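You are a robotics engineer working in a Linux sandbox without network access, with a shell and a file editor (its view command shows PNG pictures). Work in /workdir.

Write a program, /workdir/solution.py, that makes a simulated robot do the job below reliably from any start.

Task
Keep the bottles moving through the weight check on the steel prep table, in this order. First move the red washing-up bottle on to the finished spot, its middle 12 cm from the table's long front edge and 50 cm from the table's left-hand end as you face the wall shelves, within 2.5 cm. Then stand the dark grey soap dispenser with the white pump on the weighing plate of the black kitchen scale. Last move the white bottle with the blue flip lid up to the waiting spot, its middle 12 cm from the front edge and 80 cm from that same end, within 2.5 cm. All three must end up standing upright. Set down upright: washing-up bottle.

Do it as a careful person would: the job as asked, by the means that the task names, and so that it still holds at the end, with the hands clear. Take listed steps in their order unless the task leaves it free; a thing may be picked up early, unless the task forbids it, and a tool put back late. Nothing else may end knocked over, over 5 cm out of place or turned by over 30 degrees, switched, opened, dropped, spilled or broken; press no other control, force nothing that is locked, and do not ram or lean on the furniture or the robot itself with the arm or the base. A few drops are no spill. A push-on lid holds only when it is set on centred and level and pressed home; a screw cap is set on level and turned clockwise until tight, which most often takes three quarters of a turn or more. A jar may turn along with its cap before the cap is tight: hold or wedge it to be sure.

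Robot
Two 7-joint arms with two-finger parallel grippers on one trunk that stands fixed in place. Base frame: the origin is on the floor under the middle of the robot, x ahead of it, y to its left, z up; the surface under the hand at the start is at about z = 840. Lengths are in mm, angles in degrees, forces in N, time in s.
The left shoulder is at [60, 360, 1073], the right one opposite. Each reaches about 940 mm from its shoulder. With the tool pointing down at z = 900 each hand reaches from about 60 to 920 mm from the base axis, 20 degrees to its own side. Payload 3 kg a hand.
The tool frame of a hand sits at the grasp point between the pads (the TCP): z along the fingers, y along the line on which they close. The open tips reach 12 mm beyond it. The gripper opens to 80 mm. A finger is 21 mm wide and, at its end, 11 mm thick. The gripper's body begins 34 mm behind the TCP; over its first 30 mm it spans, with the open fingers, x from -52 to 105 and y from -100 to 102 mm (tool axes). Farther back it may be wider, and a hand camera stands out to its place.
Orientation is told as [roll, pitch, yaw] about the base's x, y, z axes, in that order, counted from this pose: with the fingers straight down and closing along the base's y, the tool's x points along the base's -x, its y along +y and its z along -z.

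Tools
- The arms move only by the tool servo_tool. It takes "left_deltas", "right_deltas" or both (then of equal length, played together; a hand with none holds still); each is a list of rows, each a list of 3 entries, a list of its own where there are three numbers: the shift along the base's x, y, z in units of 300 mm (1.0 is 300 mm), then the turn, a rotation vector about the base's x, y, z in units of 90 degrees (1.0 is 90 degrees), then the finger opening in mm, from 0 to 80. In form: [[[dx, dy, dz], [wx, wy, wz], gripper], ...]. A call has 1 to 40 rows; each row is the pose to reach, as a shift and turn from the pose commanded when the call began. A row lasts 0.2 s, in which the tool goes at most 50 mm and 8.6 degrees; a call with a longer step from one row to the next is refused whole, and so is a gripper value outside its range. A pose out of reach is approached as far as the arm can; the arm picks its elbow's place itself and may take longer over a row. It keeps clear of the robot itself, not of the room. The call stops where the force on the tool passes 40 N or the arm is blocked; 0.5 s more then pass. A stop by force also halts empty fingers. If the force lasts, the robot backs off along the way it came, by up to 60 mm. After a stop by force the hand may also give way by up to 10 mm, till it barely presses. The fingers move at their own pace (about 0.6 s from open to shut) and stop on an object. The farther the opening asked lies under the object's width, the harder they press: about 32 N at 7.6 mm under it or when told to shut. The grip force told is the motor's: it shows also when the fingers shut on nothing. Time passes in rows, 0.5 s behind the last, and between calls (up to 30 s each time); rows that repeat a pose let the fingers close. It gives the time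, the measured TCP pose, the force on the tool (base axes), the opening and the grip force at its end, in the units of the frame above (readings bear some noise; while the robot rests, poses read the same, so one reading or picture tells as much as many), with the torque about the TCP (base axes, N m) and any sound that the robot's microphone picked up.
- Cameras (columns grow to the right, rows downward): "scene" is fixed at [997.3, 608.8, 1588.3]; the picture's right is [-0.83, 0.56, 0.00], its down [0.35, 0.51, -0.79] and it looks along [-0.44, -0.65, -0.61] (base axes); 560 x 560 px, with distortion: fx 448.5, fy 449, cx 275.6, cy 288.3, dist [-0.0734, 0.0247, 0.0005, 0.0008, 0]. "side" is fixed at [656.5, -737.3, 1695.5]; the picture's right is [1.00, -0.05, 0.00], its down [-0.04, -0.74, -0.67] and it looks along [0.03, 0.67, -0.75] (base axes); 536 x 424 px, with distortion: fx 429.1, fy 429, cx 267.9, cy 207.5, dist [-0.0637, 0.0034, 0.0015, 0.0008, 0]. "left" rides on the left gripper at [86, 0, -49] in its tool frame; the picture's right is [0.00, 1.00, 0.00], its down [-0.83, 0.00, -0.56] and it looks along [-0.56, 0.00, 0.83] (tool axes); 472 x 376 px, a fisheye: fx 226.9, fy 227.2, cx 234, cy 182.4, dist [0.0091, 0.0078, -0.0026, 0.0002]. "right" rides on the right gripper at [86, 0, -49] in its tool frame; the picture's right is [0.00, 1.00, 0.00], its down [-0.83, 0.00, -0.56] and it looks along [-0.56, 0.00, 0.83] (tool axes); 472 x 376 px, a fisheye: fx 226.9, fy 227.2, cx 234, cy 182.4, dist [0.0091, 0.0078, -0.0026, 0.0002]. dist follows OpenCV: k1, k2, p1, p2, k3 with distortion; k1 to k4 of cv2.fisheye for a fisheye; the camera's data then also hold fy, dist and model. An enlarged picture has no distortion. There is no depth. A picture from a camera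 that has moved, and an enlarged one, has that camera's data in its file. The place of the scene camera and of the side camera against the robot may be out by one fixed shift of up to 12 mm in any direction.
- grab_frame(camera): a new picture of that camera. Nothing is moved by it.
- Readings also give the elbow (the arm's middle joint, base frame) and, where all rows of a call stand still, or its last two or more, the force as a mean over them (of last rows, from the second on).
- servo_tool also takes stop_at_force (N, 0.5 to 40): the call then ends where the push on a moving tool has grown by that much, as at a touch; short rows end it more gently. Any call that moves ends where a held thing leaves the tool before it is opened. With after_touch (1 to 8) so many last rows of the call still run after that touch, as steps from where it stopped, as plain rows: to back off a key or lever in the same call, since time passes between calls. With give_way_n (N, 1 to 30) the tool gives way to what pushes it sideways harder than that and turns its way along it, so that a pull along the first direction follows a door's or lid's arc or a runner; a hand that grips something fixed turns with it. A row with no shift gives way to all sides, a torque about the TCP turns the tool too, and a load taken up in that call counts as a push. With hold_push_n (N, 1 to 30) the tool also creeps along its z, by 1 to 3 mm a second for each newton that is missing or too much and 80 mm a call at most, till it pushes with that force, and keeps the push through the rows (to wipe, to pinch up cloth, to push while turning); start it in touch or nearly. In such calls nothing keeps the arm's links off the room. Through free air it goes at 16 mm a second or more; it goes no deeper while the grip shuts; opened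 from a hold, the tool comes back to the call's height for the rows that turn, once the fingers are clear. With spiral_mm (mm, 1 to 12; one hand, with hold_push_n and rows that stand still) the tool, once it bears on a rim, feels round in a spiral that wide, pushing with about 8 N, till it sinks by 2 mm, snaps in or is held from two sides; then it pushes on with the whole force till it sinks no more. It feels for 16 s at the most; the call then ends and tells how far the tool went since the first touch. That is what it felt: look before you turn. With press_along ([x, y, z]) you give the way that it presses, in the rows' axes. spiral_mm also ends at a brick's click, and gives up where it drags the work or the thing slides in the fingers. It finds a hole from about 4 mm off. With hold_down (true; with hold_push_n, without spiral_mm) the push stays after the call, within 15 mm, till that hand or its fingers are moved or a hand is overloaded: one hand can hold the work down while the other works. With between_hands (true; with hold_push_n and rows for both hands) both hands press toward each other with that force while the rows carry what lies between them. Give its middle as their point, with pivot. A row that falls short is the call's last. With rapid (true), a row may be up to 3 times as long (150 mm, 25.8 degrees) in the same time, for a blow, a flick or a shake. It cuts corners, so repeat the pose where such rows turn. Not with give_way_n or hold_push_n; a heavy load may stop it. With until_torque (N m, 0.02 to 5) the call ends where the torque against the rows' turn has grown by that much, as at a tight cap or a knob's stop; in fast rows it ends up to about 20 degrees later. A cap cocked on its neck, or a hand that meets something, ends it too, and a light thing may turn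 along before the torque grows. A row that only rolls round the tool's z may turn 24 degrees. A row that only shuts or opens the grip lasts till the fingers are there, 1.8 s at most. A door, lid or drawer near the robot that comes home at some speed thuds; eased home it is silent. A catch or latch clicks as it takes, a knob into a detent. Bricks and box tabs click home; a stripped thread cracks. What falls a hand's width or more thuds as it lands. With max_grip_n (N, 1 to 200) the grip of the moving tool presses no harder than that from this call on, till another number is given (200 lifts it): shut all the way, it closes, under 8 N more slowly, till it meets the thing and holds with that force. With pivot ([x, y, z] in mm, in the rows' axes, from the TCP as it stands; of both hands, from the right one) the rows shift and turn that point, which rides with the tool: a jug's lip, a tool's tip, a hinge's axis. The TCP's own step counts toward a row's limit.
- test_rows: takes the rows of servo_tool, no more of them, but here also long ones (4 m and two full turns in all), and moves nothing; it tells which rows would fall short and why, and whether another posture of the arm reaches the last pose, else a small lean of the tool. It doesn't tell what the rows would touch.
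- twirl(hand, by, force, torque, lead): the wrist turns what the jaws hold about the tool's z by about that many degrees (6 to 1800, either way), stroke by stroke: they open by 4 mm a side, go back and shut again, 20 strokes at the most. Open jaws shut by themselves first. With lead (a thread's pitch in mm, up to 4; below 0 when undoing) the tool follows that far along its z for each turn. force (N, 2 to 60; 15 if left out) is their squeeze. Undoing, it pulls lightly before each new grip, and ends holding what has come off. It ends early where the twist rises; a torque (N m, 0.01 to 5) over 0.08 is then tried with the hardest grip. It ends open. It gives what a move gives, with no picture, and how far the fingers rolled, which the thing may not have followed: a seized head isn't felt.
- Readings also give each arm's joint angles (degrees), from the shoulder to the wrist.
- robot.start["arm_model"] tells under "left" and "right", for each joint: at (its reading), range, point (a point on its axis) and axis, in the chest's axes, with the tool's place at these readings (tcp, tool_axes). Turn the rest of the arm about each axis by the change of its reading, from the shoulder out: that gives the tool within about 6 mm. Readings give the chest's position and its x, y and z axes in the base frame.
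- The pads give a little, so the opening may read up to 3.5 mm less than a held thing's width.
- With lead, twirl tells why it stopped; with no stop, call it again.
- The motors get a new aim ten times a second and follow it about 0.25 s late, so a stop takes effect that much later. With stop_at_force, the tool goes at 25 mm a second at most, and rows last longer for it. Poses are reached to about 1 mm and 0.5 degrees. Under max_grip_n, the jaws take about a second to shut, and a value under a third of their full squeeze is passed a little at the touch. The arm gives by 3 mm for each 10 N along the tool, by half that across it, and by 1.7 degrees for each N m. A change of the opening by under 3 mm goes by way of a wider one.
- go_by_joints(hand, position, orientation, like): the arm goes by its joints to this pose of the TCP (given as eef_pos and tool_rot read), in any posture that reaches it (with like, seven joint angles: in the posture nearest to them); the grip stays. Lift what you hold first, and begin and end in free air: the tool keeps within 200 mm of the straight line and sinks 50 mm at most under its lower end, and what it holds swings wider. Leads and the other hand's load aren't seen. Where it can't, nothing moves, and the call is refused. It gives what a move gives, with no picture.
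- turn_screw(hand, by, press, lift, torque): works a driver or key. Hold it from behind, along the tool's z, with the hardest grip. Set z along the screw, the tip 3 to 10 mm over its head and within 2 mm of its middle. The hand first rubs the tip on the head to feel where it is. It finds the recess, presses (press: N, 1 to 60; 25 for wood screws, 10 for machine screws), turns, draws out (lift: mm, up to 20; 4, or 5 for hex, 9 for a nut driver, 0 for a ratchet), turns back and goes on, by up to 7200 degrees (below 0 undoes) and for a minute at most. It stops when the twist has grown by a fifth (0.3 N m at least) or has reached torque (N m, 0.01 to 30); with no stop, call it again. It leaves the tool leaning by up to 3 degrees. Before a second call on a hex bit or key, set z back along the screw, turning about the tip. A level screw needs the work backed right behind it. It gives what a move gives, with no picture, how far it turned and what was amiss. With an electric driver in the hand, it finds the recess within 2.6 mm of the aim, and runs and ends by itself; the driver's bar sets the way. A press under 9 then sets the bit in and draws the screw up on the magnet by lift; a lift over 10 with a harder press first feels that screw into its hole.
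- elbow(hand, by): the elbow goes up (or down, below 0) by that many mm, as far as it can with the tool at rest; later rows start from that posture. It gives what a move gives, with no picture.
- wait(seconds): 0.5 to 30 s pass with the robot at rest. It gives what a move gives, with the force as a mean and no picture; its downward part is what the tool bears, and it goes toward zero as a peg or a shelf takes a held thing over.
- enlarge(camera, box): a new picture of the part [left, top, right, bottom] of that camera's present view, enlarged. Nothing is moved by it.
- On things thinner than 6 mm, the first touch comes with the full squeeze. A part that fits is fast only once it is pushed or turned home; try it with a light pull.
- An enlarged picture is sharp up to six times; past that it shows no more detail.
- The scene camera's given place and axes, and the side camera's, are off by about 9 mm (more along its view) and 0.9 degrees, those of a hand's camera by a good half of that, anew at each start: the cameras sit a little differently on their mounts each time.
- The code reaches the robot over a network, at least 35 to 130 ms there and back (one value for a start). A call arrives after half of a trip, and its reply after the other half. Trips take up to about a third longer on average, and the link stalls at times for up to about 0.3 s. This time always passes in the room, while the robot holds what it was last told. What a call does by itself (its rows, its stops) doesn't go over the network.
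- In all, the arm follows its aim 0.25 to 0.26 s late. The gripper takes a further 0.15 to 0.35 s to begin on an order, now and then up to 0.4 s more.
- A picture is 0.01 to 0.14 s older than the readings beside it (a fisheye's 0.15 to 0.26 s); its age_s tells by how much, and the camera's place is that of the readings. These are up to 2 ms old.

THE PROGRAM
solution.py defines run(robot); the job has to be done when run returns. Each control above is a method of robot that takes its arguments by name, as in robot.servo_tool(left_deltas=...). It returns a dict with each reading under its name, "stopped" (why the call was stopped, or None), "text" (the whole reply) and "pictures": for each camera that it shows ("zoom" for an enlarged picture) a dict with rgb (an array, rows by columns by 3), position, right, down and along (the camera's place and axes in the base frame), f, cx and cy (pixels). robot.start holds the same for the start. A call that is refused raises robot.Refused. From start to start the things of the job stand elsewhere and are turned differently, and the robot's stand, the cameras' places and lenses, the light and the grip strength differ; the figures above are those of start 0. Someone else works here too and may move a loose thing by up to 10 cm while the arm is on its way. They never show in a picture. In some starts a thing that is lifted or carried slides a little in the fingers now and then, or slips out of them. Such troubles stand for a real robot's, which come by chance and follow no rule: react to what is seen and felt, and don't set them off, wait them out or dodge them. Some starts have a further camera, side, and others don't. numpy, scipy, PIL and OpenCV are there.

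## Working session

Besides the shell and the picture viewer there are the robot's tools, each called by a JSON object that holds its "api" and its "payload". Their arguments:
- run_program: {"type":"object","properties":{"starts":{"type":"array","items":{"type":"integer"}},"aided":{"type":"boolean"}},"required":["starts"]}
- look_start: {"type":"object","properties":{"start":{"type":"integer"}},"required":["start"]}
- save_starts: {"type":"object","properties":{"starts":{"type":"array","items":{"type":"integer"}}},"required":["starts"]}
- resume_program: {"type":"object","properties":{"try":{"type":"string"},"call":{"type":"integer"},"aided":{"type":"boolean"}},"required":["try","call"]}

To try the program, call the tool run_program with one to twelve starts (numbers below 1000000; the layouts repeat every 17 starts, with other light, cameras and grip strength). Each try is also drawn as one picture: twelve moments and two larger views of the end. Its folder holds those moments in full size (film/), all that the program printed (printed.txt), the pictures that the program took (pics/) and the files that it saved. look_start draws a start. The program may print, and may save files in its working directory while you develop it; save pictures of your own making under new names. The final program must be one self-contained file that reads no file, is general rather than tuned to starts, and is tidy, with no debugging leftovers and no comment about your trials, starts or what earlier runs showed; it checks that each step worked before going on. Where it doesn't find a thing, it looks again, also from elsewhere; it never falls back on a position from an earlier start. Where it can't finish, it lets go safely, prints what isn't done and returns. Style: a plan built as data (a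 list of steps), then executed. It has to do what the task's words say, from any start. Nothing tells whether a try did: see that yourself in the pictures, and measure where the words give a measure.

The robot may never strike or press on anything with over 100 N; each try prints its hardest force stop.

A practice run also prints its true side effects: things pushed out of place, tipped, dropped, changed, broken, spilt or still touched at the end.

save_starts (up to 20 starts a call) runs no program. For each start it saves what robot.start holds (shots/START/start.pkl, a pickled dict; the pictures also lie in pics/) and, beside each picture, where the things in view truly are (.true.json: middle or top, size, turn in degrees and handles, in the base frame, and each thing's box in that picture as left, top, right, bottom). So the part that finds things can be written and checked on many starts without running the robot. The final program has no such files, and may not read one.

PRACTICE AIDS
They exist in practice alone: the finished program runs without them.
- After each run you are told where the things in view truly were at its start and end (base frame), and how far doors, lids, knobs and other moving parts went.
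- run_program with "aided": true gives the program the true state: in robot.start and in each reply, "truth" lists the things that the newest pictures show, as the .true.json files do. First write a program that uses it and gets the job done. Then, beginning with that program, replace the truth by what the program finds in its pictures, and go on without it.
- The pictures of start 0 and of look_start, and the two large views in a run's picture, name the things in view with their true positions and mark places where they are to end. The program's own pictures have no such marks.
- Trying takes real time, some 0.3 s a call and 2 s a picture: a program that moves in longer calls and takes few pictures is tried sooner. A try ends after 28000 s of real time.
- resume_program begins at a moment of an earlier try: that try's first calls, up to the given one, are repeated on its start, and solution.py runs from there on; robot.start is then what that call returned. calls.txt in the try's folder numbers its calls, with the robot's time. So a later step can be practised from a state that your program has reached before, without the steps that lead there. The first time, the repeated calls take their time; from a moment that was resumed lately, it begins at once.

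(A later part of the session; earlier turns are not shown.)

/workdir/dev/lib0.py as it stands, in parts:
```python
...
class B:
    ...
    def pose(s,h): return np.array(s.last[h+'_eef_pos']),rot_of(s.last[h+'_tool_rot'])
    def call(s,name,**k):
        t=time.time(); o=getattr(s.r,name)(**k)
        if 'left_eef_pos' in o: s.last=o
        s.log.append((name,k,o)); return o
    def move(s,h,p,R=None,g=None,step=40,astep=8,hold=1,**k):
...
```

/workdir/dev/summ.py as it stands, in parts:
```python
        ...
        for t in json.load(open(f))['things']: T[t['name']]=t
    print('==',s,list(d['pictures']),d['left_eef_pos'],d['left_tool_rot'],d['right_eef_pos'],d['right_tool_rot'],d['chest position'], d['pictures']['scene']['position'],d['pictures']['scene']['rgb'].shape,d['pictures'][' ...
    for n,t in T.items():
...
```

View /workdir/viz/a.jpg

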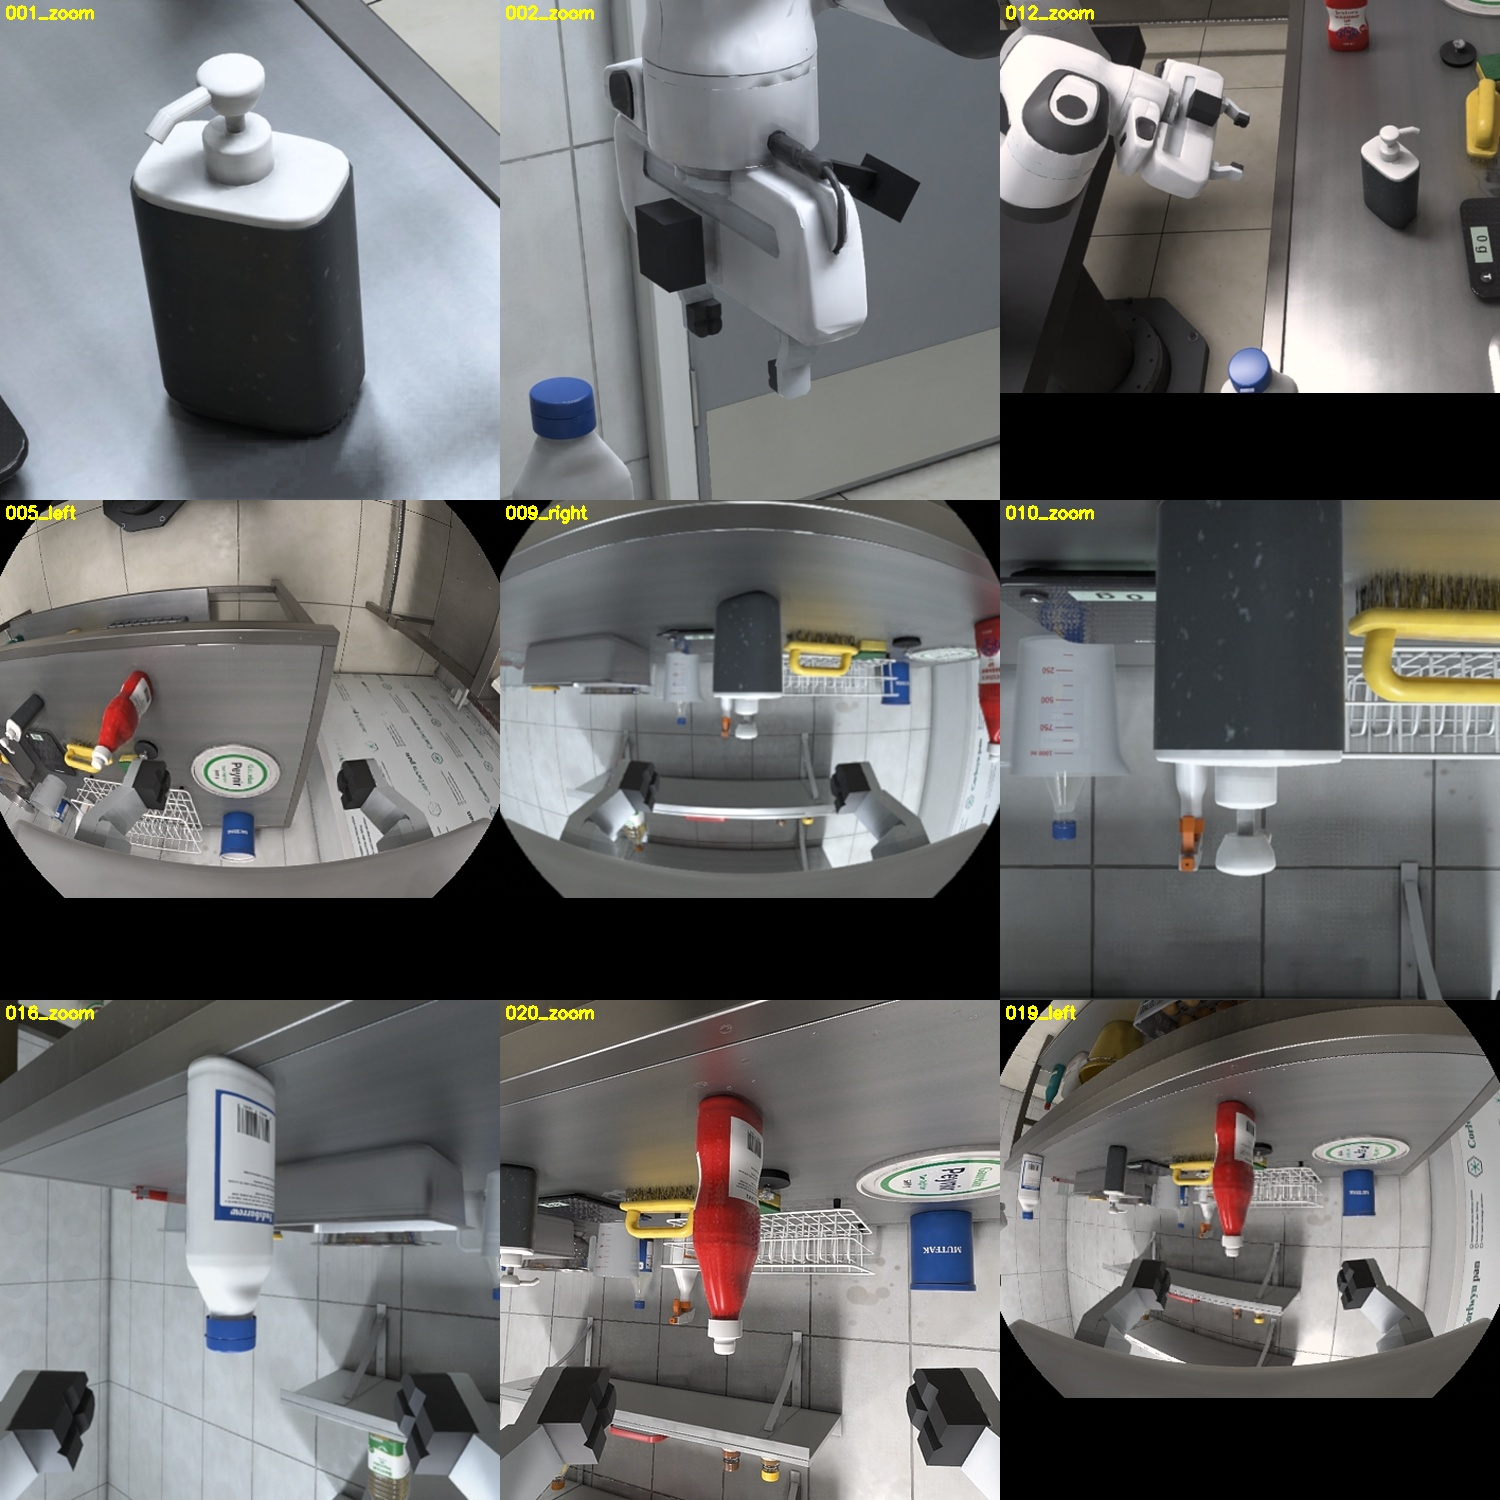

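```bash
cd /workdir; cat > dev/geo.py <<'E'
import numpy as np, cv2, json, pickle, glob
def load(png):
    c=json.load(open(png[:-4]+'.json')); c={k:(np.array(v,float) if isinstance(v,list) else v) for k,v in c.items()}
    c['rgb']=cv2.imread(png)[:,:,::-1].copy(); return c
def proj(c,P):
    P=np.asarray(P,float); d=P-c['position']
    x,y,z=d@c['right'],d@c['down'],d@c['along']
    k=c.get('dist'); fy=c.get('fy',c['f'])
    if c.get('model')=='fisheye':
        r=np.hypot(x,y)+1e-9; t=np.arctan2(r,z); t2=t*t
        s=t*(1+t2*(k[0]+t2*(k[1]+t2*(k[2]+t2*k[3]))))/r; a,b=x*s,y*s
    else:
        a,b=x/z,y/z
        if k is not None:
            r2=a*a+b*b; s=1+r2*(k[0]+r2*(k[1]+r2*k[4]))
            a,b=a*s+2*k[2]*a*b+k[3]*(r2+2*a*a),b*s+k[2]*(r2+2*b*b)+2*k[3]*a*b
    return np.stack([c['cx']+c['f']*a,c['cy']+fy*b],-1)
def plane(c,o,eu,ev,ur,vr,k=3,grid=10):
    u=np.arange(ur[0],ur[1],1/k); v=np.arange(vr[1],vr[0],-1/k)
    P=np.array(o)+u[None,:,None]*np.array(eu)+v[:,None,None]*np.array(ev)
    m=proj(c,P).astype(np.float32)
    im=cv2.remap(c['rgb'],m[...,0],m[...,1],cv2.INTER_CUBIC)[:,:,::-1].copy()
    if grid:
        ov=im.copy()
        for a in range(int(np.ceil(ur[0]/grid))*grid,int(ur[1]),grid):
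            x=int(round((a-ur[0])*k)); cv2.line(ov,(x,0),(x,im.shape[0]),(0,255,0),1)
            if a%(2*grid)==0: cv2.putText(im,str(a),(x+1,10),0,0.35,(0,0,255),1); cv2.putText(ov,str(a),(x+1,10),0,0.35,(0,0,255),1)
        for a in range(int(np.ceil(vr[0]/grid))*grid,int(vr[1]),grid):
            y=int(round((vr[1]-a)*k)); cv2.line(ov,(0,y),(im.shape[1],y),(0,255,0),1)
            if a%(2*grid)==0: cv2.putText(im,str(a),(0,y-1),0,0.35,(0,0,255),1); cv2.putText(ov,str(a),(0,y-1),0,0.35,(0,0,255),1)
        im=cv2.addWeighted(im,0.75,ov,0.25,0)
    return im
def upright(c,xy,ur=(-60,60),vr=(-20,240),k=3):
    d=np.array([*xy,0])-c['position']; d[2]=0; d/=np.linalg.norm(d)
    return plane(c,[*xy,840],[d[1],-d[0],0],[0,0,1],ur,vr,k)
E
python3 - <<'E'
import sys; sys.path.insert(0,'/workdir/dev')
from geo import *
P='/workdir/runs/002_start0/pics/'
ims=[upright(load(P+'010_zoom.png'),(687,-107)),upright(load(P+'001_zoom.png'),(687,-107)),upright(load(P+'016_zoom.png'),(536,-447)),upright(load(P+'020_zoom.png'),(627,286))]
for n in ['010','016','020']: print(load(P+n+'_zoom.png')['position'])
cv2.imwrite('/workdir/viz/a.png',np.hstack(ims))
E
```

```text
[ 391.8 -107.7  956.5]
[ 311.2 -243.7  976.5]
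[ 321.3  452.6 1006.2]
```

View /workdir/viz/a.png

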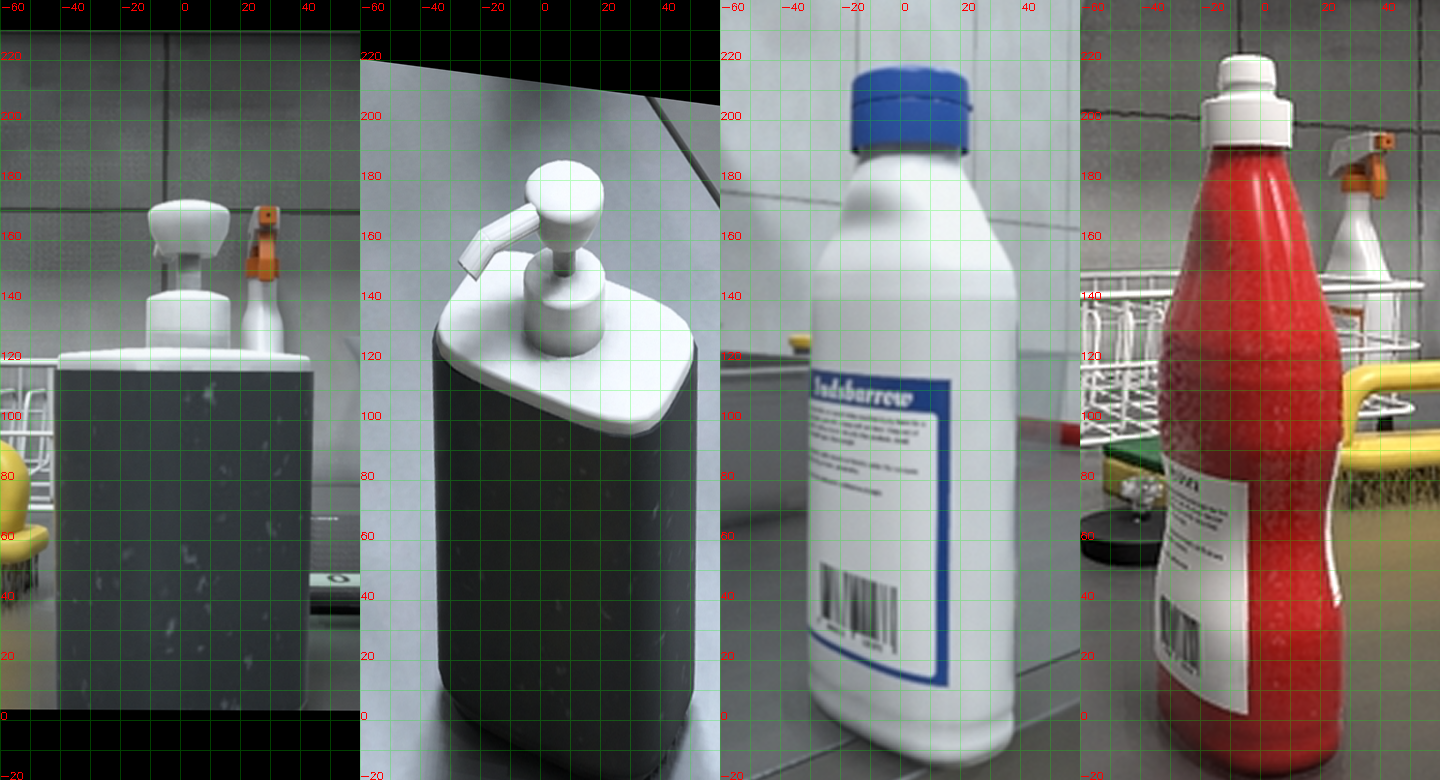

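```bash
cd /workdir; cat dev/lib0.py > solution.py; cat >> solution.py <<'E'
def run(robot):
    b=B(robot); T={}
    def tr(o):
        for t in o.get('truth',[]): T[t['name']]=t
    tr(robot.start)
    def show(n,cam):
        tr(b.call('grab_frame',camera=cam)); t=T[n]; print('   TRUE',n,t['centre'],t['yaw'],t['tilt']); return np.array(t['centre'])
    top=T['front of the prep table']['top']
    goals={'washing-up liquid':(top[0]-10,top[1]+370),'cream cleaner':(top[0]-10,top[1]+70)}
    for h,sg in (('left',1),('right',-1)):
        p,_=b.pose(h); b.move(h,[p[0],p[1],1200])
    b.move('right',[450,-450,1200])
    for n,h,gz in (('washing-up liquid','left',203),('cream cleaner','right',194)):
        c=np.array(T[n]['centre'])
        b.move(h,[c[0]-10,c[1],1170]); c=show(n,h)
        b.move(h,[c[0],c[1],1100]); c=show(n,h)
        b.move(h,[c[0],c[1],1100]); 
        b.move(h,[c[0],c[1],840+gz],step=20); show(n,h)
        b.move(h,[c[0],c[1],840+gz],g=0,hold=4); show(n,h)
        b.move(h,[c[0],c[1],840+gz+25],step=10,hold=2); show(n,h)
        for k in range(1,5):
            o=b.move(h,[c[0]+(0 if k%2==0 else 20),c[1]+(0 if k%2==0 else (100 if h=='left' else -60)),840+gz+25],step=20,hold=2); show(n,h)
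            if o['stopped']: print(o['text'])
        o=b.move(h,[c[0],c[1],840+gz-5],step=10,hold=0,stop_at_force=3); show(n,h)
        p,_=b.pose(h)
        b.move(h,p,g=80,hold=3)
        b.move(h,[p[0],p[1],1200]); show(n,h)
        if h=='left': b.move(h,[450,450,1200])
E
```

```text
(no output)
```

{"api": "run_program", "payload": {"starts": [0,3,6,7,9,11], "aided": true}}

```text
start 0: the program ran to its end; ended at 57 s after 52 calls; force stops 0; side effects: none; picture: runs/003_start0/film.png
truly, at the start (base frame, mm): washing-up liquid middle [627.0, 286.0, 952.0], turned 0.0 degrees; front of the prep table top [640.0, -180.0, 840.0], turned 0.0 degrees; grey soap dispenser middle [687.0, -107.0, 912.0], turned 130.0 degrees; kitchen scale pan top [918.0, -190.0, 858.0], turned -90.0 degrees; cream cleaner middle [536.0, -447.0, 943.0], turned 0.0 degrees; cream cleaner flip lid middle [536.0, -447.0, 1050.0], turned to -0.0 degrees (shut 0.0, open 150.0); soap pump middle [693.0, -105.0, 1006.0], slid to -0.0 (shut 0.0, open 13.0); sink plug middle [830.0, 240.0, 858.0], turned 0.0 degrees; scrubbing brush middle [849.0, 47.0, 882.0], turned 80.0 degrees; sponge middle [910.0, 180.0, 856.0]; kitchen scale tare button middle [814.0, -245.0, 859.0], slid to -0.0 (shut 0.0, open 2.0); pail lid middle [925.0, 480.0, 844.0], turned 0.0 degrees
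truly, at the end (base frame, mm): washing-up liquid middle [626.0, 286.0, 952.0], turned 0.0 degrees; front of the prep table top [640.0, -180.0, 840.0], turned 0.0 degrees; grey soap dispenser middle [687.0, -107.0, 912.0], turned 130.0 degrees; kitchen scale pan top [918.0, -190.0, 858.0], turned -90.0 degrees; cream cleaner middle [535.0, -449.0, 943.0], turned 0.0 degrees; cream cleaner flip lid middle [535.0, -446.0, 1058.0], turned to 23.2 degrees (shut 0.0, open 150.0); soap pump middle [693.0, -105.0, 1006.0], slid to -0.0 (shut 0.0, open 13.0)
truly, parts that move: cream cleaner flip lid turns from 0 (shut) to 150 (open) degrees: -0 at the start, -0 to 23.2 on the way, 23.2 at the end; soap pump slides from 0 (shut) to 13 (open) mm: -0 at the start, -0 to -0 on the way, -0 at the end; kitchen scale tare button slides from 0 (shut) to 2 (open) mm: -0 at the start, -0 to -0 on the way, -0 at the end
] w 79.9 0.1 None [] 36.2
move right [ 536. -447. 1034.] -> [536.3, -446.7, 1033.7] [0.0, 0.0, 0.0] [-1.4, -8.4, -8.7, 133.9, -1.6, 54.4, -9.1] F [0.5, -0.5, -0.4] T [0.0, -0.02, -0.02] w 79.9 0.0 None [] 37.8
   TRUE cream cleaner [536.0, -447.0, 943.0] 0.0 0
move right [ 536. -447. 1034.] -> [535.9, -447.2, 1034.6] [0.0, 0.0, 0.0] [-1.4, -8.5, -8.8, 133.9, -1.6, 54.5, -9.2] F [0.1, -1.0, -0.4] T [0.07, -0.01, -0.02] w 43.0 30.4 None [] 40.4
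   TRUE cream cleaner [536.0, -446.0, 943.0] 0.0 0
move right [ 536. -447. 1059.] -> [536.1, -447.6, 1058.0] [0.0, -0.1, 0.0] [-1.5, -10.2, -8.6, 132.1, -1.8, 57.9, -9.0] F [0.1, -0.2, -7.0] T [0.03, 0.03, -0.02] w 42.4 32.2 None [] 43.5
   TRUE cream cleaner [536.0, -449.0, 945.0] 0.0 0
move right [ 556. -507. 1059.] -> [555.0, -506.1, 1060.1] [0.0, -0.1, 0.0] [-4.0, -4.8, -12.2, 125.8, -1.2, 58.8, -15.6] F [-0.1, 0.2, -7.0] T [-0.02, -0.02, -0.01] w 42.4 32.2 None [] 46.2
   TRUE cream cleaner [555.0, -508.0, 947.0] 0.0 0
move right [ 536. -447. 1059.] -> [536.8, -446.7, 1058.6] [0.0, -0.1, 0.0] [-1.5, -10.1, -8.5, 131.9, -1.7, 58.0, -9.0] F [0.5, -0.6, -6.7] T [0.02, 0.0, -0.01] w 42.4 32.4 None [] 48.2
   TRUE cream cleaner [536.0, -449.0, 946.0] 0.0 0
move right [ 556. -507. 1059.] -> [556.4, -507.1, 1058.9] [0.0, -0.1, 0.0] [-4.1, -4.5, -12.1, 125.6, -1.1, 58.7, -15.7] F [-0.4, 0.9, -6.2] T [0.03, 0.0, 0.0] w 42.4 31.6 None [] 50.2
   TRUE cream cleaner [556.0, -509.0, 946.0] 0.0 0
move right [ 536. -447. 1059.] -> [535.2, -446.6, 1058.8] [0.0, -0.1, 0.0] [-1.6, -10.4, -8.4, 132.1, -1.8, 58.0, -9.0] F [0.3, -1.1, -7.3] T [0.0, -0.04, 0.0] w 42.4 31.8 None [] 52.2
   TRUE cream cleaner [535.0, -449.0, 946.0] 0.0 0
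move right [ 536. -447. 1029.] -> [535.9, -446.9, 1055.6] [0.0, -0.2, 0.0] [-1.6, -10.1, -8.5, 132.4, -1.7, 57.5, -9.0] F [0.2, 0.2, -6.2] T [0.03, -0.05, 0.0] w 42.4 31.9 stopped in row 2 (right hand): the force on the tool changed by as much as was asked; the commanded pose now lies on the row's line, as far along as the tool got [] 53.5
   TRUE cream cleaner [535.0, -449.0, 943.0] 0.0 0
move right [ 536. -447. 1056.] -> [535.0, -446.4, 1055.5] [0.0, -0.2, 0.0] [-1.6, -10.2, -8.4, 132.5, -1.7, 57.5, -9.0] F [0.3, 0.3, -0.1] T [0.02, -0.02, -0.01] w 79.9 0.0 None [] 55.5
move right [ 536. -447. 1200.] -> [536.5, -447.7, 1200.2] [0.0, -0.2, 0.0] [-1.6, -14.2, -7.8, 115.1, -1.9, 78.7, -8.8] F [-0.8, 0.6, 1.4] T [0.0, -0.01, 0.01] w 79.9 0.0 None [] 57.1
   TRUE cream cleaner [535.0, -449.0, 943.0] 0.0 0

start 3: the program ran to its end; ended at 59 s after 52 calls; force stops 0; side effects: none; picture: runs/003_start3/film.png
truly, at the start (base frame, mm): washing-up liquid middle [693.0, 365.0, 952.0], turned 0.0 degrees; front of the prep table top [640.0, -80.0, 840.0], turned 0.0 degrees; grey soap dispenser middle [723.0, 44.0, 912.0], turned -109.0 degrees; kitchen scale pan top [918.0, -90.0, 858.0], turned -90.0 degrees; cream cleaner middle [731.0, -180.0, 943.0], turned 0.0 degrees; cream cleaner flip lid middle [731.0, -180.0, 1050.0], turned to -0.0 degrees (shut 0.0, open 150.0); soap pump middle [718.0, 49.0, 1006.0], slid to -0.0 (shut 0.0, open 13.0); kitchen scale tare button middle [814.0, -145.0, 859.0], slid to -0.0 (shut 0.0, open 2.0); kitchen scale middle [900.0, -90.0, 849.0], turned -90.0 degrees; tomato middle [870.0, -330.0, 869.0], turned 0.0 degrees; scrubbing brush middle [849.0, 147.0, 882.0], turned 80.0 degrees; tomato middle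 [870.0, -420.0, 869.0], turned 80.0 degrees
truly, at the end (base frame, mm): washing-up liquid middle [696.0, 380.0, 952.0], turned -1.0 degrees; front of the prep table top [640.0, -80.0, 840.0], turned 0.0 degrees; grey soap dispenser middle [723.0, 44.0, 912.0], turned -109.0 degrees; kitchen scale pan top [918.0, -90.0, 858.0], turned -90.0 degrees; cream cleaner middle [731.0, -180.0, 943.0], turned 0.0 degrees; cream cleaner flip lid middle [731.0, -180.0, 1050.0], turned to -0.0 degrees (shut 0.0, open 150.0); soap pump middle [718.0, 49.0, 1006.0], slid to -0.0 (shut 0.0, open 13.0); kitchen scale tare button middle [814.0, -145.0, 859.0], slid to -0.0 (shut 0.0, open 2.0); tomato middle [870.0, -330.0, 869.0], turned 0.0 degrees; kitchen scale middle [900.0, -90.0, 849.0], turned -90.0 degrees; tomato middle [870.0, -420.0, 869.0], turned 80.0 degrees; tomato middle [960.0, -340.0, 870.0], turned 40.0 degrees
truly, parts that move: cream cleaner flip lid turns from 0 (shut) to 150 (open) degrees: -0 at the start, -0 to 0.1 on the way, -0 at the end; soap pump slides from 0 (shut) to 13 (open) mm: -0 at the start, -0 to -0 on the way, -0 at the end; kitchen scale tare button slides from 0 (shut) to 2 (open) mm: -0 at the start, -0 to -0 on the way, -0 at the end
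 F [-0.1, 0.1, -0.2] T [0.01, 0.01, 0.03] w 80.1 0.1 None [] 39.0
move right [ 731. -180. 1034.] -> [730.8, -179.5, 1033.3] [0.0, 0.0, 0.0] [12.9, 27.9, 2.7, 85.0, -1.4, 67.1, 15.8] F [0.1, 0.1, -0.1] T [0.01, 0.02, 0.0] w 80.1 0.2 None [] 40.6
   TRUE cream cleaner [731.0, -180.0, 943.0] 0.0 0
move right [ 731. -180. 1034.] -> [730.6, -180.8, 1033.3] [0.2, 0.0, 0.0] [12.7, 27.8, 2.8, 85.1, -1.2, 67.0, 15.6] F [-0.8, -0.5, -0.3] T [0.09, 0.03, 0.01] w 42.6 42.7 None [] 43.1
   TRUE cream cleaner [731.0, -179.0, 943.0] 0.0 0
move right [ 731. -180. 1059.] -> [731.5, -179.6, 1058.8] [0.0, 0.1, 0.0] [12.8, 27.2, 2.8, 82.3, -1.3, 70.6, 15.7] F [-0.4, -0.2, -7.3] T [0.01, 0.04, 0.04] w 42.6 42.0 None [] 44.9
   TRUE cream cleaner [732.0, -178.0, 968.0] 0.0 0
move right [ 751. -240. 1059.] -> [751.0, -241.2, 1058.8] [0.0, 0.1, 0.0] [8.7, 28.5, 1.4, 80.3, -0.7, 71.3, 10.1] F [-0.2, -0.4, -6.9] T [-0.01, -0.06, 0.0] w 42.6 42.0 None [] 46.9
   TRUE cream cleaner [751.0, -240.0, 968.0] 0.0 0
move right [ 731. -180. 1059.] -> [731.1, -179.8, 1059.5] [0.0, 0.1, 0.0] [12.8, 27.1, 2.8, 82.3, -1.3, 70.6, 15.7] F [1.0, -0.2, -6.3] T [-0.02, 0.0, 0.02] w 42.6 43.0 None [] 48.9
   TRUE cream cleaner [731.0, -178.0, 969.0] 0.0 0
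move right [ 751. -240. 1059.] -> [750.8, -239.6, 1059.6] [0.0, 0.1, 0.0] [8.8, 28.4, 1.5, 80.3, -0.7, 71.3, 10.2] F [0.0, -0.7, -6.2] T [-0.01, 0.0, -0.02] w 42.6 42.6 None [] 50.9
   TRUE cream cleaner [751.0, -238.0, 969.0] 0.0 0
move right [ 731. -180. 1059.] -> [731.7, -180.9, 1058.8] [0.0, 0.0, 0.0] [12.7, 27.2, 2.8, 82.3, -1.3, 70.5, 15.6] F [0.1, 0.1, -6.2] T [-0.01, -0.01, 0.05] w 42.6 42.4 None [] 52.9
   TRUE cream cleaner [732.0, -179.0, 968.0] 0.0 0
move right [ 731. -180. 1029.] -> [731.1, -181.1, 1033.4] [0.0, 0.0, 0.0] [12.7, 27.9, 2.8, 85.1, -1.4, 67.1, 15.7] F [-0.2, 0.7, -5.6] T [0.03, -0.05, 0.0] w 42.6 42.6 stopped in row 3 (right hand): the force on the tool changed by as much as was asked; the commanded pose now lies on the row's line, as far along as the tool got [] 55.2
   TRUE cream cleaner [731.0, -180.0, 943.0] 0.0 0
move right [ 731. -181. 1033.] -> [731.1, -181.1, 1033.3] [0.0, 0.1, 0.0] [12.7, 27.9, 2.8, 85.0, -1.4, 67.2, 15.7] F [-0.2, -0.8, 0.2] T [0.03, 0.02, 0.0] w 79.7 0.0 None [] 57.2
move right [ 731. -181. 1200.] -> [730.7, -178.0, 1202.1] [0.0, 0.0, 0.0] [13.3, 29.6, 3.0, 57.6, -1.4, 92.9, 15.8] F [0.3, -0.4, -1.0] T [0.03, -0.04, 0.0] w 79.7 0.1 None [] 59.1
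   TRUE cream cleaner [731.0, -180.0, 943.0] 0.0 0

start 6: the program ran to its end; ended at 54 s after 52 calls; force stops 0; side effects: washing up tipped; picture: runs/003_start6/film.png
truly, at the start (base frame, mm): washing-up liquid middle [661.0, 131.0, 952.0], turned 0.0 degrees; front of the prep table top [640.0, -130.0, 840.0], turned 0.0 degrees; grey soap dispenser middle [706.0, -400.0, 912.0], turned -37.0 degrees; kitchen scale pan top [918.0, -140.0, 858.0], turned -90.0 degrees; cream cleaner middle [541.0, -482.0, 943.0], turned 0.0 degrees; cream cleaner flip lid middle [541.0, -482.0, 1050.0], turned to -0.0 degrees (shut 0.0, open 150.0); soap pump middle [700.0, -403.0, 1006.0], slid to -0.0 (shut 0.0, open 13.0); scrubbing brush middle [849.0, 97.0, 882.0], turned 80.0 degrees; sink plug middle [830.0, 290.0, 858.0], turned 0.0 degrees; sponge middle [910.0, 230.0, 856.0]; kitchen scale tare button middle [814.0, -195.0, 859.0], slid to -0.0 (shut 0.0, open 2.0); tomato middle [870.0, -380.0, 869.0], turned 0.0 degrees; tomato middle [870.0, -470.0, 869.0], turned 80.0 degrees
truly, at the end (base frame, mm): washing-up liquid middle [663.0, 72.0, 865.0], turned -6.0 degrees; front of the prep table top [640.0, -130.0, 840.0], turned 0.0 degrees; grey soap dispenser middle [706.0, -400.0, 912.0], turned -37.0 degrees; kitchen scale pan top [918.0, -140.0, 858.0], turned -90.0 degrees; cream cleaner middle [539.0, -488.0, 943.0], turned 0.0 degrees; cream cleaner flip lid middle [539.0, -488.0, 1050.0], turned to -0.0 degrees (shut 0.0, open 150.0); soap pump middle [700.0, -403.0, 1006.0], slid to -0.0 (shut 0.0, open 13.0)
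truly, parts that move: cream cleaner flip lid turns from 0 (shut) to 150 (open) degrees: -0 at the start, -0 to 0.5 on the way, -0 at the end; soap pump slides from 0 (shut) to 13 (open) mm: -0 at the start, -0 to -0 on the way, -0 at the end; kitchen scale tare button slides from 0 (shut) to 2 (open) mm: -0 at the start, -0 to -0 on the way, -0 at the end
None [] 34.9
move right [ 541. -482. 1034.] -> [542.7, -482.3, 1033.0] [0.0, 0.0, 0.0] [-4.8, -6.0, -9.3, 131.4, -1.2, 54.6, -13.4] F [-0.1, 0.2, -0.3] T [-0.04, 0.0, 0.0] w 80.0 0.1 None [] 36.5
   TRUE cream cleaner [541.0, -482.0, 943.0] 0.0 0
move right [ 541. -482. 1034.] -> [540.6, -482.0, 1034.7] [0.0, -0.1, 0.0] [-4.8, -6.5, -9.3, 131.8, -1.2, 54.6, -13.3] F [0.3, -1.3, 0.1] T [0.02, 0.02, -0.01] w 43.0 37.1 None [] 38.7
   TRUE cream cleaner [541.0, -481.0, 943.0] 0.0 0
move right [ 541. -482. 1059.] -> [540.7, -480.9, 1058.5] [0.0, -0.1, 0.0] [-4.8, -8.2, -9.1, 129.8, -1.5, 58.2, -13.0] F [0.0, 0.3, -6.4] T [-0.01, -0.02, 0.0] w 43.0 37.5 None [] 40.4
   TRUE cream cleaner [541.0, -480.0, 967.0] 0.0 0
move right [ 561. -542. 1059.] -> [561.3, -542.0, 1058.6] [0.0, -0.1, 0.0] [-7.4, -1.8, -12.5, 122.6, -0.4, 59.1, -19.7] F [-0.3, -1.0, -7.2] T [-0.04, 0.01, -0.01] w 43.0 37.5 None [] 42.3
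   TRUE cream cleaner [561.0, -541.0, 967.0] 0.0 0
move right [ 541. -482. 1059.] -> [540.7, -482.7, 1059.4] [0.0, -0.1, 0.0] [-4.9, -8.1, -9.2, 129.6, -1.5, 58.3, -13.2] F [-0.3, 0.4, -5.4] T [-0.01, -0.02, -0.04] w 42.6 37.1 None [] 44.2
   TRUE cream cleaner [541.0, -484.0, 966.0] 0.0 2
move right [ 561. -542. 1059.] -> [561.3, -541.6, 1057.9] [0.0, -0.1, 0.0] [-7.4, -1.8, -12.4, 122.7, -0.4, 59.0, -19.6] F [0.9, -0.6, -6.9] T [0.01, 0.02, 0.0] w 42.6 36.7 None [] 46.0
   TRUE cream cleaner [561.0, -543.0, 964.0] 0.0 2
move right [ 541. -482. 1059.] -> [541.7, -481.1, 1060.3] [0.0, -0.1, 0.0] [-4.8, -8.1, -9.0, 129.5, -1.4, 58.5, -13.1] F [0.3, -0.4, -6.7] T [0.03, -0.01, -0.02] w 42.6 36.8 None [] 47.9
   TRUE cream cleaner [542.0, -483.0, 967.0] 0.0 2
move right [ 541. -482. 1029.] -> [539.6, -482.7, 1036.4] [0.0, -0.1, 0.0] [-5.0, -6.8, -9.2, 131.8, -1.3, 54.9, -13.4] F [-0.4, -0.3, -6.5] T [0.03, -0.06, -0.01] w 42.6 36.6 stopped in row 4 (right hand): the force on the tool changed by as much as was asked; the commanded pose now lies on the row's line, as far along as the tool got [] 49.9
   TRUE cream cleaner [539.0, -484.0, 943.0] 0.0 2
move right [ 540. -483. 1036.] -> [539.5, -482.7, 1036.4] [0.0, -0.1, 0.0] [-5.0, -6.8, -9.2, 131.7, -1.3, 54.9, -13.4] F [-0.9, 0.3, 0.0] T [-0.01, -0.04, 0.01] w 79.9 0.1 None [] 51.9
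move right [ 540. -483. 1200.] -> [539.1, -481.7, 1199.4] [0.0, -0.1, 0.0] [-4.8, -12.4, -8.5, 113.4, -1.8, 78.8, -12.8] F [-0.3, 0.0, -0.1] T [-0.01, 0.01, -0.02] w 79.9 0.1 None [] 53.6
   TRUE cream cleaner [539.0, -488.0, 943.0] 0.0 0

start 7: the program ran to its end; ended at 54 s after 52 calls; force stops 0; side effects: none; picture: runs/003_start7/film.png
truly, at the start (base frame, mm): washing-up liquid middle [716.0, 70.0, 952.0], turned 0.0 degrees; front of the prep table top [640.0, -130.0, 840.0], turned 0.0 degrees; grey soap dispenser middle [638.0, -329.0, 912.0], turned -109.0 degrees; kitchen scale pan top [918.0, -140.0, 858.0], turned -90.0 degrees; cream cleaner middle [573.0, -433.0, 943.0], turned 0.0 degrees; cream cleaner flip lid middle [573.0, -433.0, 1050.0], turned to -0.0 degrees (shut 0.0, open 150.0); soap pump middle [633.0, -324.0, 1006.0], slid to -0.0 (shut 0.0, open 13.0); kitchen scale tare button middle [814.0, -195.0, 859.0], slid to -0.0 (shut 0.0, open 2.0); tomato middle [870.0, -380.0, 869.0], turned 0.0 degrees; scrubbing brush middle [849.0, 97.0, 882.0], turned 80.0 degrees; tomato middle [870.0, -470.0, 869.0], turned 80.0 degrees; sink plug middle [830.0, 290.0, 858.0], turned 0.0 degrees; lemon middle [870.0, -560.0, 872.0], turned 160.0 degrees; steel pan middle [920.0, -470.0, 890.0], turned -90.0 degrees
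truly, at the end (base frame, mm): washing-up liquid middle [717.0, 71.0, 952.0], turned 0.0 degrees; front of the prep table top [640.0, -130.0, 840.0], turned 0.0 degrees; grey soap dispenser middle [638.0, -329.0, 912.0], turned -109.0 degrees; kitchen scale pan top [918.0, -140.0, 858.0], turned -90.0 degrees; cream cleaner middle [573.0, -432.0, 943.0], turned 0.0 degrees; cream cleaner flip lid middle [573.0, -433.0, 1050.0], turned to -0.0 degrees (shut 0.0, open 150.0); soap pump middle [633.0, -324.0, 1006.0], slid to -0.0 (shut 0.0, open 13.0); tomato middle [870.0, -470.0, 869.0], turned 80.0 degrees; tomato middle [870.0, -380.0, 869.0], turned 0.0 degrees
truly, parts that move: cream cleaner flip lid turns from 0 (shut) to 150 (open) degrees: -0 at the start, -0 to 0.2 on the way, -0 at the end; soap pump slides from 0 (shut) to 13 (open) mm: -0 at the start, -0 to -0 on the way, -0 at the end; kitchen scale tare button slides from 0 (shut) to 2 (open) mm: -0 at the start, -0 to -0 on the way, -0 at the end
] T [0.03, 0.0, -0.01] w 79.9 0.0 None [] 34.8
move right [ 573. -433. 1034.] -> [572.4, -431.9, 1033.7] [0.0, 0.0, 0.0] [-2.6, -2.8, -5.3, 127.7, -0.3, 55.1, -7.7] F [0.0, 0.4, 0.2] T [0.0, 0.0, 0.02] w 79.9 0.0 None [] 36.4
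   TRUE cream cleaner [573.0, -433.0, 943.0] 0.0 0
move right [ 573. -433. 1034.] -> [573.2, -433.2, 1033.6] [0.2, 0.0, 0.0] [-2.7, -2.6, -5.4, 127.4, -0.1, 55.2, -8.0] F [0.6, -0.7, 0.2] T [0.07, -0.01, -0.02] w 43.0 28.5 None [] 38.5
   TRUE cream cleaner [573.0, -432.0, 943.0] 0.0 0
move right [ 573. -433. 1059.] -> [573.1, -432.7, 1058.3] [0.1, 0.1, 0.0] [-2.7, -4.2, -5.3, 125.4, -0.4, 58.8, -7.7] F [-0.8, 0.1, -6.6] T [0.01, 0.01, 0.0] w 43.0 28.3 None [] 40.2
   TRUE cream cleaner [573.0, -431.0, 967.0] 0.0 0
move right [ 593. -493. 1059.] -> [593.9, -492.3, 1058.8] [0.1, 0.1, 0.0] [-5.5, 1.1, -8.4, 119.0, 0.2, 60.0, -14.1] F [-0.3, 0.5, -6.3] T [-0.02, -0.05, -0.02] w 43.0 27.8 None [] 42.1
   TRUE cream cleaner [594.0, -491.0, 968.0] 0.0 0
move right [ 573. -433. 1059.] -> [572.0, -433.2, 1060.1] [0.1, 0.1, 0.0] [-2.7, -4.4, -5.4, 125.4, -0.4, 59.0, -7.8] F [0.5, -0.4, -6.4] T [0.02, 0.01, -0.01] w 43.0 28.1 None [] 43.9
   TRUE cream cleaner [572.0, -432.0, 969.0] 0.0 0
move right [ 593. -493. 1059.] -> [594.7, -494.2, 1057.7] [0.1, 0.1, 0.0] [-5.6, 1.4, -8.5, 118.9, 0.3, 59.8, -14.3] F [0.6, 0.0, -6.8] T [-0.04, 0.0, -0.02] w 43.0 29.3 None [] 45.8
   TRUE cream cleaner [594.0, -493.0, 967.0] 0.0 0
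move right [ 573. -433. 1059.] -> [571.4, -432.5, 1060.0] [0.1, 0.0, 0.0] [-2.7, -4.6, -5.3, 125.6, -0.4, 59.0, -7.7] F [0.9, -0.4, -7.4] T [0.01, 0.0, 0.01] w 43.0 28.3 None [] 47.6
   TRUE cream cleaner [571.0, -431.0, 969.0] 0.0 0
move right [ 573. -433. 1029.] -> [573.7, -433.2, 1033.8] [0.1, 0.0, 0.0] [-2.7, -2.6, -5.4, 127.4, -0.2, 55.2, -7.9] F [-0.7, -0.2, -6.2] T [0.01, -0.03, -0.03] w 43.0 28.6 stopped in row 4 (right hand): the force on the tool changed by as much as was asked; the commanded pose now lies on the row's line, as far along as the tool got [] 49.7
   TRUE cream cleaner [573.0, -432.0, 943.0] 0.0 0
move right [ 574. -433. 1034.] -> [573.7, -433.1, 1033.8] [0.0, 0.0, 0.0] [-2.7, -2.5, -5.4, 127.4, -0.2, 55.1, -7.9] F [-0.1, -0.5, 0.6] T [0.0, -0.01, -0.02] w 79.9 0.1 None [] 51.8
move right [ 574. -433. 1200.] -> [572.7, -431.4, 1201.1] [0.0, 0.0, 0.0] [-2.6, -8.2, -5.0, 108.7, -0.7, 79.4, -7.4] F [1.1, 0.8, 0.3] T [-0.01, 0.01, 0.06] w 79.9 0.1 None [] 53.6
   TRUE cream cleaner [573.0, -432.0, 943.0] 0.0 0

start 9: the program ran to its end; ended at 53 s after 52 calls; force stops 0; side effects: none; picture: runs/003_start9/film.png
truly, at the start (base frame, mm): washing-up liquid middle [550.0, 87.0, 952.0], turned 0.0 degrees; front of the prep table top [640.0, -130.0, 840.0], turned 0.0 degrees; grey soap dispenser middle [715.0, -186.0, 912.0], turned 56.0 degrees; kitchen scale pan top [918.0, -140.0, 858.0], turned -90.0 degrees; cream cleaner middle [562.0, -371.0, 943.0], turned 0.0 degrees; cream cleaner flip lid middle [562.0, -371.0, 1050.0], turned to -0.0 degrees (shut 0.0, open 150.0); soap pump middle [718.0, -192.0, 1006.0], slid to -0.0 (shut 0.0, open 13.0); sink plug middle [830.0, 290.0, 858.0], turned 0.0 degrees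; scrubbing brush middle [849.0, 97.0, 882.0], turned 80.0 degrees; sponge middle [910.0, 230.0, 856.0]; kitchen scale tare button middle [814.0, -195.0, 859.0], slid to -0.0 (shut 0.0, open 2.0); tomato middle [870.0, -380.0, 869.0], turned 0.0 degrees; tomato middle [870.0, -470.0, 869.0], turned 80.0 degrees
truly, at the end (base frame, mm): washing-up liquid middle [549.0, 86.0, 952.0], turned 0.0 degrees; front of the prep table top [640.0, -130.0, 840.0], turned 0.0 degrees; grey soap dispenser middle [715.0, -186.0, 912.0], turned 56.0 degrees; kitchen scale pan top [918.0, -140.0, 858.0], turned -90.0 degrees; cream cleaner middle [561.0, -368.0, 943.0], turned 0.0 degrees; cream cleaner flip lid middle [561.0, -368.0, 1050.0], turned to -0.0 degrees (shut 0.0, open 150.0); soap pump middle [718.0, -192.0, 1006.0], slid to -0.0 (shut 0.0, open 13.0)
truly, parts that move: cream cleaner flip lid turns from 0 (shut) to 150 (open) degrees: -0 at the start, -0 to 0.2 on the way, -0 at the end; soap pump slides from 0 (shut) to 13 (open) mm: -0 at the start, -0 to -0 on the way, -0 at the end; kitchen scale tare button slides from 0 (shut) to 2 (open) mm: -0 at the start, -0 to -0 on the way, -0 at the end
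 0.4] T [-0.01, 0.0, -0.02] w 79.9 0.1 None [] 34.8
move right [ 562. -371. 1034.] -> [562.9, -369.8, 1033.2] [0.0, 0.0, 0.0] [-0.8, -5.1, -0.3, 130.4, 0.0, 54.7, -1.1] F [0.1, -0.9, -0.3] T [-0.02, -0.01, 0.03] w 79.9 0.0 None [] 36.3
   TRUE cream cleaner [562.0, -371.0, 943.0] 0.0 0
move right [ 562. -371. 1034.] -> [561.8, -371.3, 1034.3] [0.1, 0.0, 0.0] [-0.9, -5.3, -0.4, 130.6, 0.1, 54.8, -1.3] F [0.5, -0.2, 0.5] T [0.05, 0.0, -0.05] w 42.7 37.6 None [] 38.5
   TRUE cream cleaner [562.0, -370.0, 943.0] 0.0 0
move right [ 562. -371. 1059.] -> [562.3, -371.1, 1059.5] [0.0, 0.0, 0.0] [-0.9, -6.9, -0.4, 128.4, 0.0, 58.5, -1.2] F [1.2, 0.4, -5.9] T [-0.03, 0.02, 0.01] w 42.7 37.6 None [] 40.1
   TRUE cream cleaner [562.0, -370.0, 968.0] 0.0 0
move right [ 582. -431. 1059.] -> [580.1, -432.5, 1059.5] [0.0, 0.0, 0.0] [-3.9, -3.2, -4.0, 124.0, -0.2, 59.1, -7.8] F [0.1, -0.2, -6.8] T [-0.01, 0.0, 0.01] w 42.7 38.2 None [] 41.9
   TRUE cream cleaner [580.0, -431.0, 968.0] 0.0 0
move right [ 562. -371. 1059.] -> [562.2, -370.3, 1057.5] [0.0, 0.0, 0.0] [-0.8, -6.8, -0.4, 128.6, 0.0, 58.2, -1.2] F [0.4, -0.6, -6.5] T [0.0, 0.03, 0.04] w 42.7 37.8 None [] 43.7
   TRUE cream cleaner [562.0, -369.0, 966.0] 0.0 0
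move right [ 582. -431. 1059.] -> [582.8, -431.5, 1059.6] [0.0, 0.0, 0.0] [-3.8, -2.7, -4.0, 123.5, -0.2, 59.2, -7.7] F [-0.8, -0.2, -6.8] T [-0.01, 0.02, -0.03] w 42.7 37.8 None [] 45.7
   TRUE cream cleaner [583.0, -430.0, 968.0] 0.0 0
move right [ 562. -371. 1059.] -> [562.7, -372.0, 1058.9] [0.0, 0.0, 0.0] [-0.9, -6.8, -0.5, 128.4, 0.0, 58.5, -1.3] F [-0.4, -0.5, -6.7] T [0.0, 0.01, 0.0] w 42.7 37.6 None [] 47.5
   TRUE cream cleaner [563.0, -371.0, 967.0] 0.0 0
move right [ 562. -371. 1029.] -> [561.4, -368.8, 1034.4] [0.0, 0.0, 0.0] [-0.7, -5.5, -0.3, 130.7, 0.0, 54.8, -1.0] F [-0.4, 0.0, -5.9] T [-0.02, -0.05, 0.03] w 42.7 38.1 stopped in row 3 (right hand): the force on the tool changed by as much as was asked; the commanded pose now lies on the row's line, as far along as the tool got [] 49.5
   TRUE cream cleaner [561.0, -368.0, 943.0] 0.0 0
move right [ 561. -369. 1034.] -> [561.4, -368.8, 1034.4] [0.0, 0.0, 0.0] [-0.7, -5.4, -0.3, 130.7, 0.0, 54.8, -1.0] F [0.7, 0.0, 0.0] T [-0.02, 0.01, 0.0] w 79.9 0.0 None [] 51.3
move right [ 561. -369. 1200.] -> [561.7, -369.7, 1199.1] [0.0, 0.0, 0.0] [-0.7, -10.9, -0.4, 112.0, 0.0, 78.9, -1.1] F [-0.3, 0.6, -0.1] T [0.0, 0.02, -0.01] w 79.9 0.0 None [] 53.1
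   TRUE cream cleaner [561.0, -368.0, 943.0] 0.0 0

start 11: the program ran to its end; ended at 55 s after 52 calls; force stops 0; side effects: none; picture: runs/003_start11/film.png
truly, at the start (base frame, mm): washing-up liquid middle [574.0, 229.0, 952.0], turned 0.0 degrees; front of the prep table top [640.0, -80.0, 840.0], turned 0.0 degrees; grey soap dispenser middle [693.0, -75.0, 912.0], turned 152.0 degrees; kitchen scale pan top [918.0, -90.0, 858.0], turned -90.0 degrees; cream cleaner middle [559.0, -186.0, 943.0], turned 0.0 degrees; cream cleaner flip lid middle [559.0, -186.0, 1050.0], turned to -0.0 degrees (shut 0.0, open 150.0); soap pump middle [698.0, -71.0, 1006.0], slid to -0.0 (shut 0.0, open 13.0); kitchen scale tare button middle [814.0, -145.0, 859.0], slid to -0.0 (shut 0.0, open 2.0); tomato middle [870.0, -330.0, 869.0], turned 0.0 degrees; scrubbing brush middle [849.0, 147.0, 882.0], turned 80.0 degrees; tomato middle [870.0, -420.0, 869.0], turned 80.0 degrees
truly, at the end (base frame, mm): washing-up liquid middle [579.0, 258.0, 952.0], turned -2.0 degrees; front of the prep table top [640.0, -80.0, 840.0], turned 0.0 degrees; grey soap dispenser middle [693.0, -75.0, 912.0], turned 152.0 degrees; kitchen scale pan top [918.0, -90.0, 858.0], turned -90.0 degrees; cream cleaner middle [560.0, -185.0, 943.0], turned 0.0 degrees; cream cleaner flip lid middle [560.0, -186.0, 1050.0], turned to -0.0 degrees (shut 0.0, open 150.0); soap pump middle [698.0, -71.0, 1006.0], slid to -0.0 (shut 0.0, open 13.0); kitchen scale tare button middle [814.0, -145.0, 859.0], slid to -0.0 (shut 0.0, open 2.0)
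truly, parts that move: cream cleaner flip lid turns from 0 (shut) to 150 (open) degrees: -0 at the start, -0 to 0.1 on the way, -0 at the end; soap pump slides from 0 (shut) to 13 (open) mm: -0 at the start, -0 to -0 on the way, -0 at the end; kitchen scale tare button slides from 0 (shut) to 2 (open) mm: -0 at the start, -0 to -0 on the way, -0 at the end
, -0.3, 0.5] T [0.0, -0.02, 0.02] w 80.1 0.0 None [] 35.9
move right [ 559. -186. 1034.] -> [558.7, -185.4, 1033.6] [0.0, 0.0, 0.0] [8.1, -0.9, 11.2, 125.4, 0.2, 55.5, 19.1] F [-0.1, -1.1, 0.4] T [0.01, -0.01, 0.01] w 80.1 0.1 None [] 37.4
   TRUE cream cleaner [559.0, -186.0, 943.0] 0.0 0
move right [ 559. -186. 1034.] -> [559.6, -186.3, 1033.8] [0.0, 0.0, 0.0] [8.0, -0.8, 11.1, 125.3, 0.2, 55.5, 19.0] F [-1.0, -0.5, 1.3] T [0.03, 0.03, -0.01] w 42.5 32.5 None [] 39.9
   TRUE cream cleaner [559.0, -185.0, 943.0] 0.0 0
move right [ 559. -186. 1059.] -> [560.2, -184.9, 1059.7] [-0.1, 0.0, 0.0] [8.1, -2.3, 11.2, 123.0, 0.5, 59.4, 19.0] F [-1.4, -0.5, -6.9] T [-0.01, 0.0, 0.06] w 42.5 31.8 None [] 41.6
   TRUE cream cleaner [559.0, -183.0, 969.0] 0.0 0
move right [ 579. -246. 1059.] -> [577.7, -247.4, 1058.2] [-0.1, 0.0, 0.0] [4.7, -2.3, 7.5, 123.2, 0.3, 59.1, 12.1] F [-0.6, 0.3, -6.0] T [-0.02, -0.01, -0.01] w 42.5 32.6 None [] 43.4
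   TRUE cream cleaner [577.0, -246.0, 967.0] 0.0 0
move right [ 559. -186. 1059.] -> [558.1, -186.2, 1059.2] [-0.1, 0.0, 0.0] [8.1, -2.7, 11.1, 123.5, 0.5, 59.2, 18.8] F [-0.1, 0.7, -6.3] T [0.0, 0.0, -0.02] w 42.5 31.9 None [] 45.3
   TRUE cream cleaner [558.0, -185.0, 968.0] 0.0 0
move right [ 579. -246. 1059.] -> [579.4, -244.6, 1059.4] [-0.1, 0.0, 0.0] [4.9, -2.0, 7.6, 122.6, 0.2, 59.4, 12.4] F [-0.5, -0.3, -7.6] T [0.0, 0.0, 0.01] w 42.5 32.2 None [] 47.1
   TRUE cream cleaner [579.0, -243.0, 969.0] 0.0 0
move right [ 559. -186. 1059.] -> [558.0, -186.9, 1059.6] [-0.1, 0.0, 0.0] [8.1, -2.8, 11.0, 123.6, 0.6, 59.2, 18.8] F [0.9, 0.0, -7.7] T [-0.03, -0.04, 0.01] w 42.5 31.8 None [] 49.0
   TRUE cream cleaner [557.0, -186.0, 969.0] 0.0 0
move right [ 559. -186. 1029.] -> [561.0, -186.0, 1033.7] [0.0, 0.0, 0.0] [8.1, -0.7, 11.0, 125.1, 0.1, 55.6, 19.1] F [0.0, -0.3, -5.8] T [0.01, -0.04, 0.01] w 42.5 32.1 stopped in row 4 (right hand): the force on the tool changed by as much as was asked; the commanded pose now lies on the row's line, as far along as the tool got [] 51.1
   TRUE cream cleaner [560.0, -185.0, 943.0] 0.0 0
move right [ 561. -186. 1034.] -> [559.8, -186.1, 1033.4] [-0.1, 0.0, 0.0] [8.1, -0.8, 11.1, 125.3, 0.1, 55.5, 19.1] F [-0.1, 0.0, 0.0] T [0.01, -0.02, 0.0] w 79.8 0.0 None [] 52.9
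move right [ 561. -186. 1200.] -> [560.9, -188.2, 1199.6] [0.0, 0.0, 0.0] [7.8, -6.1, 10.5, 106.6, 1.1, 79.4, 18.1] F [0.4, -0.1, 0.2] T [0.02, -0.02, 0.04] w 79.8 0.0 None [] 54.7
   TRUE cream cleaner [560.0, -185.0, 943.0] 0.0 0
```

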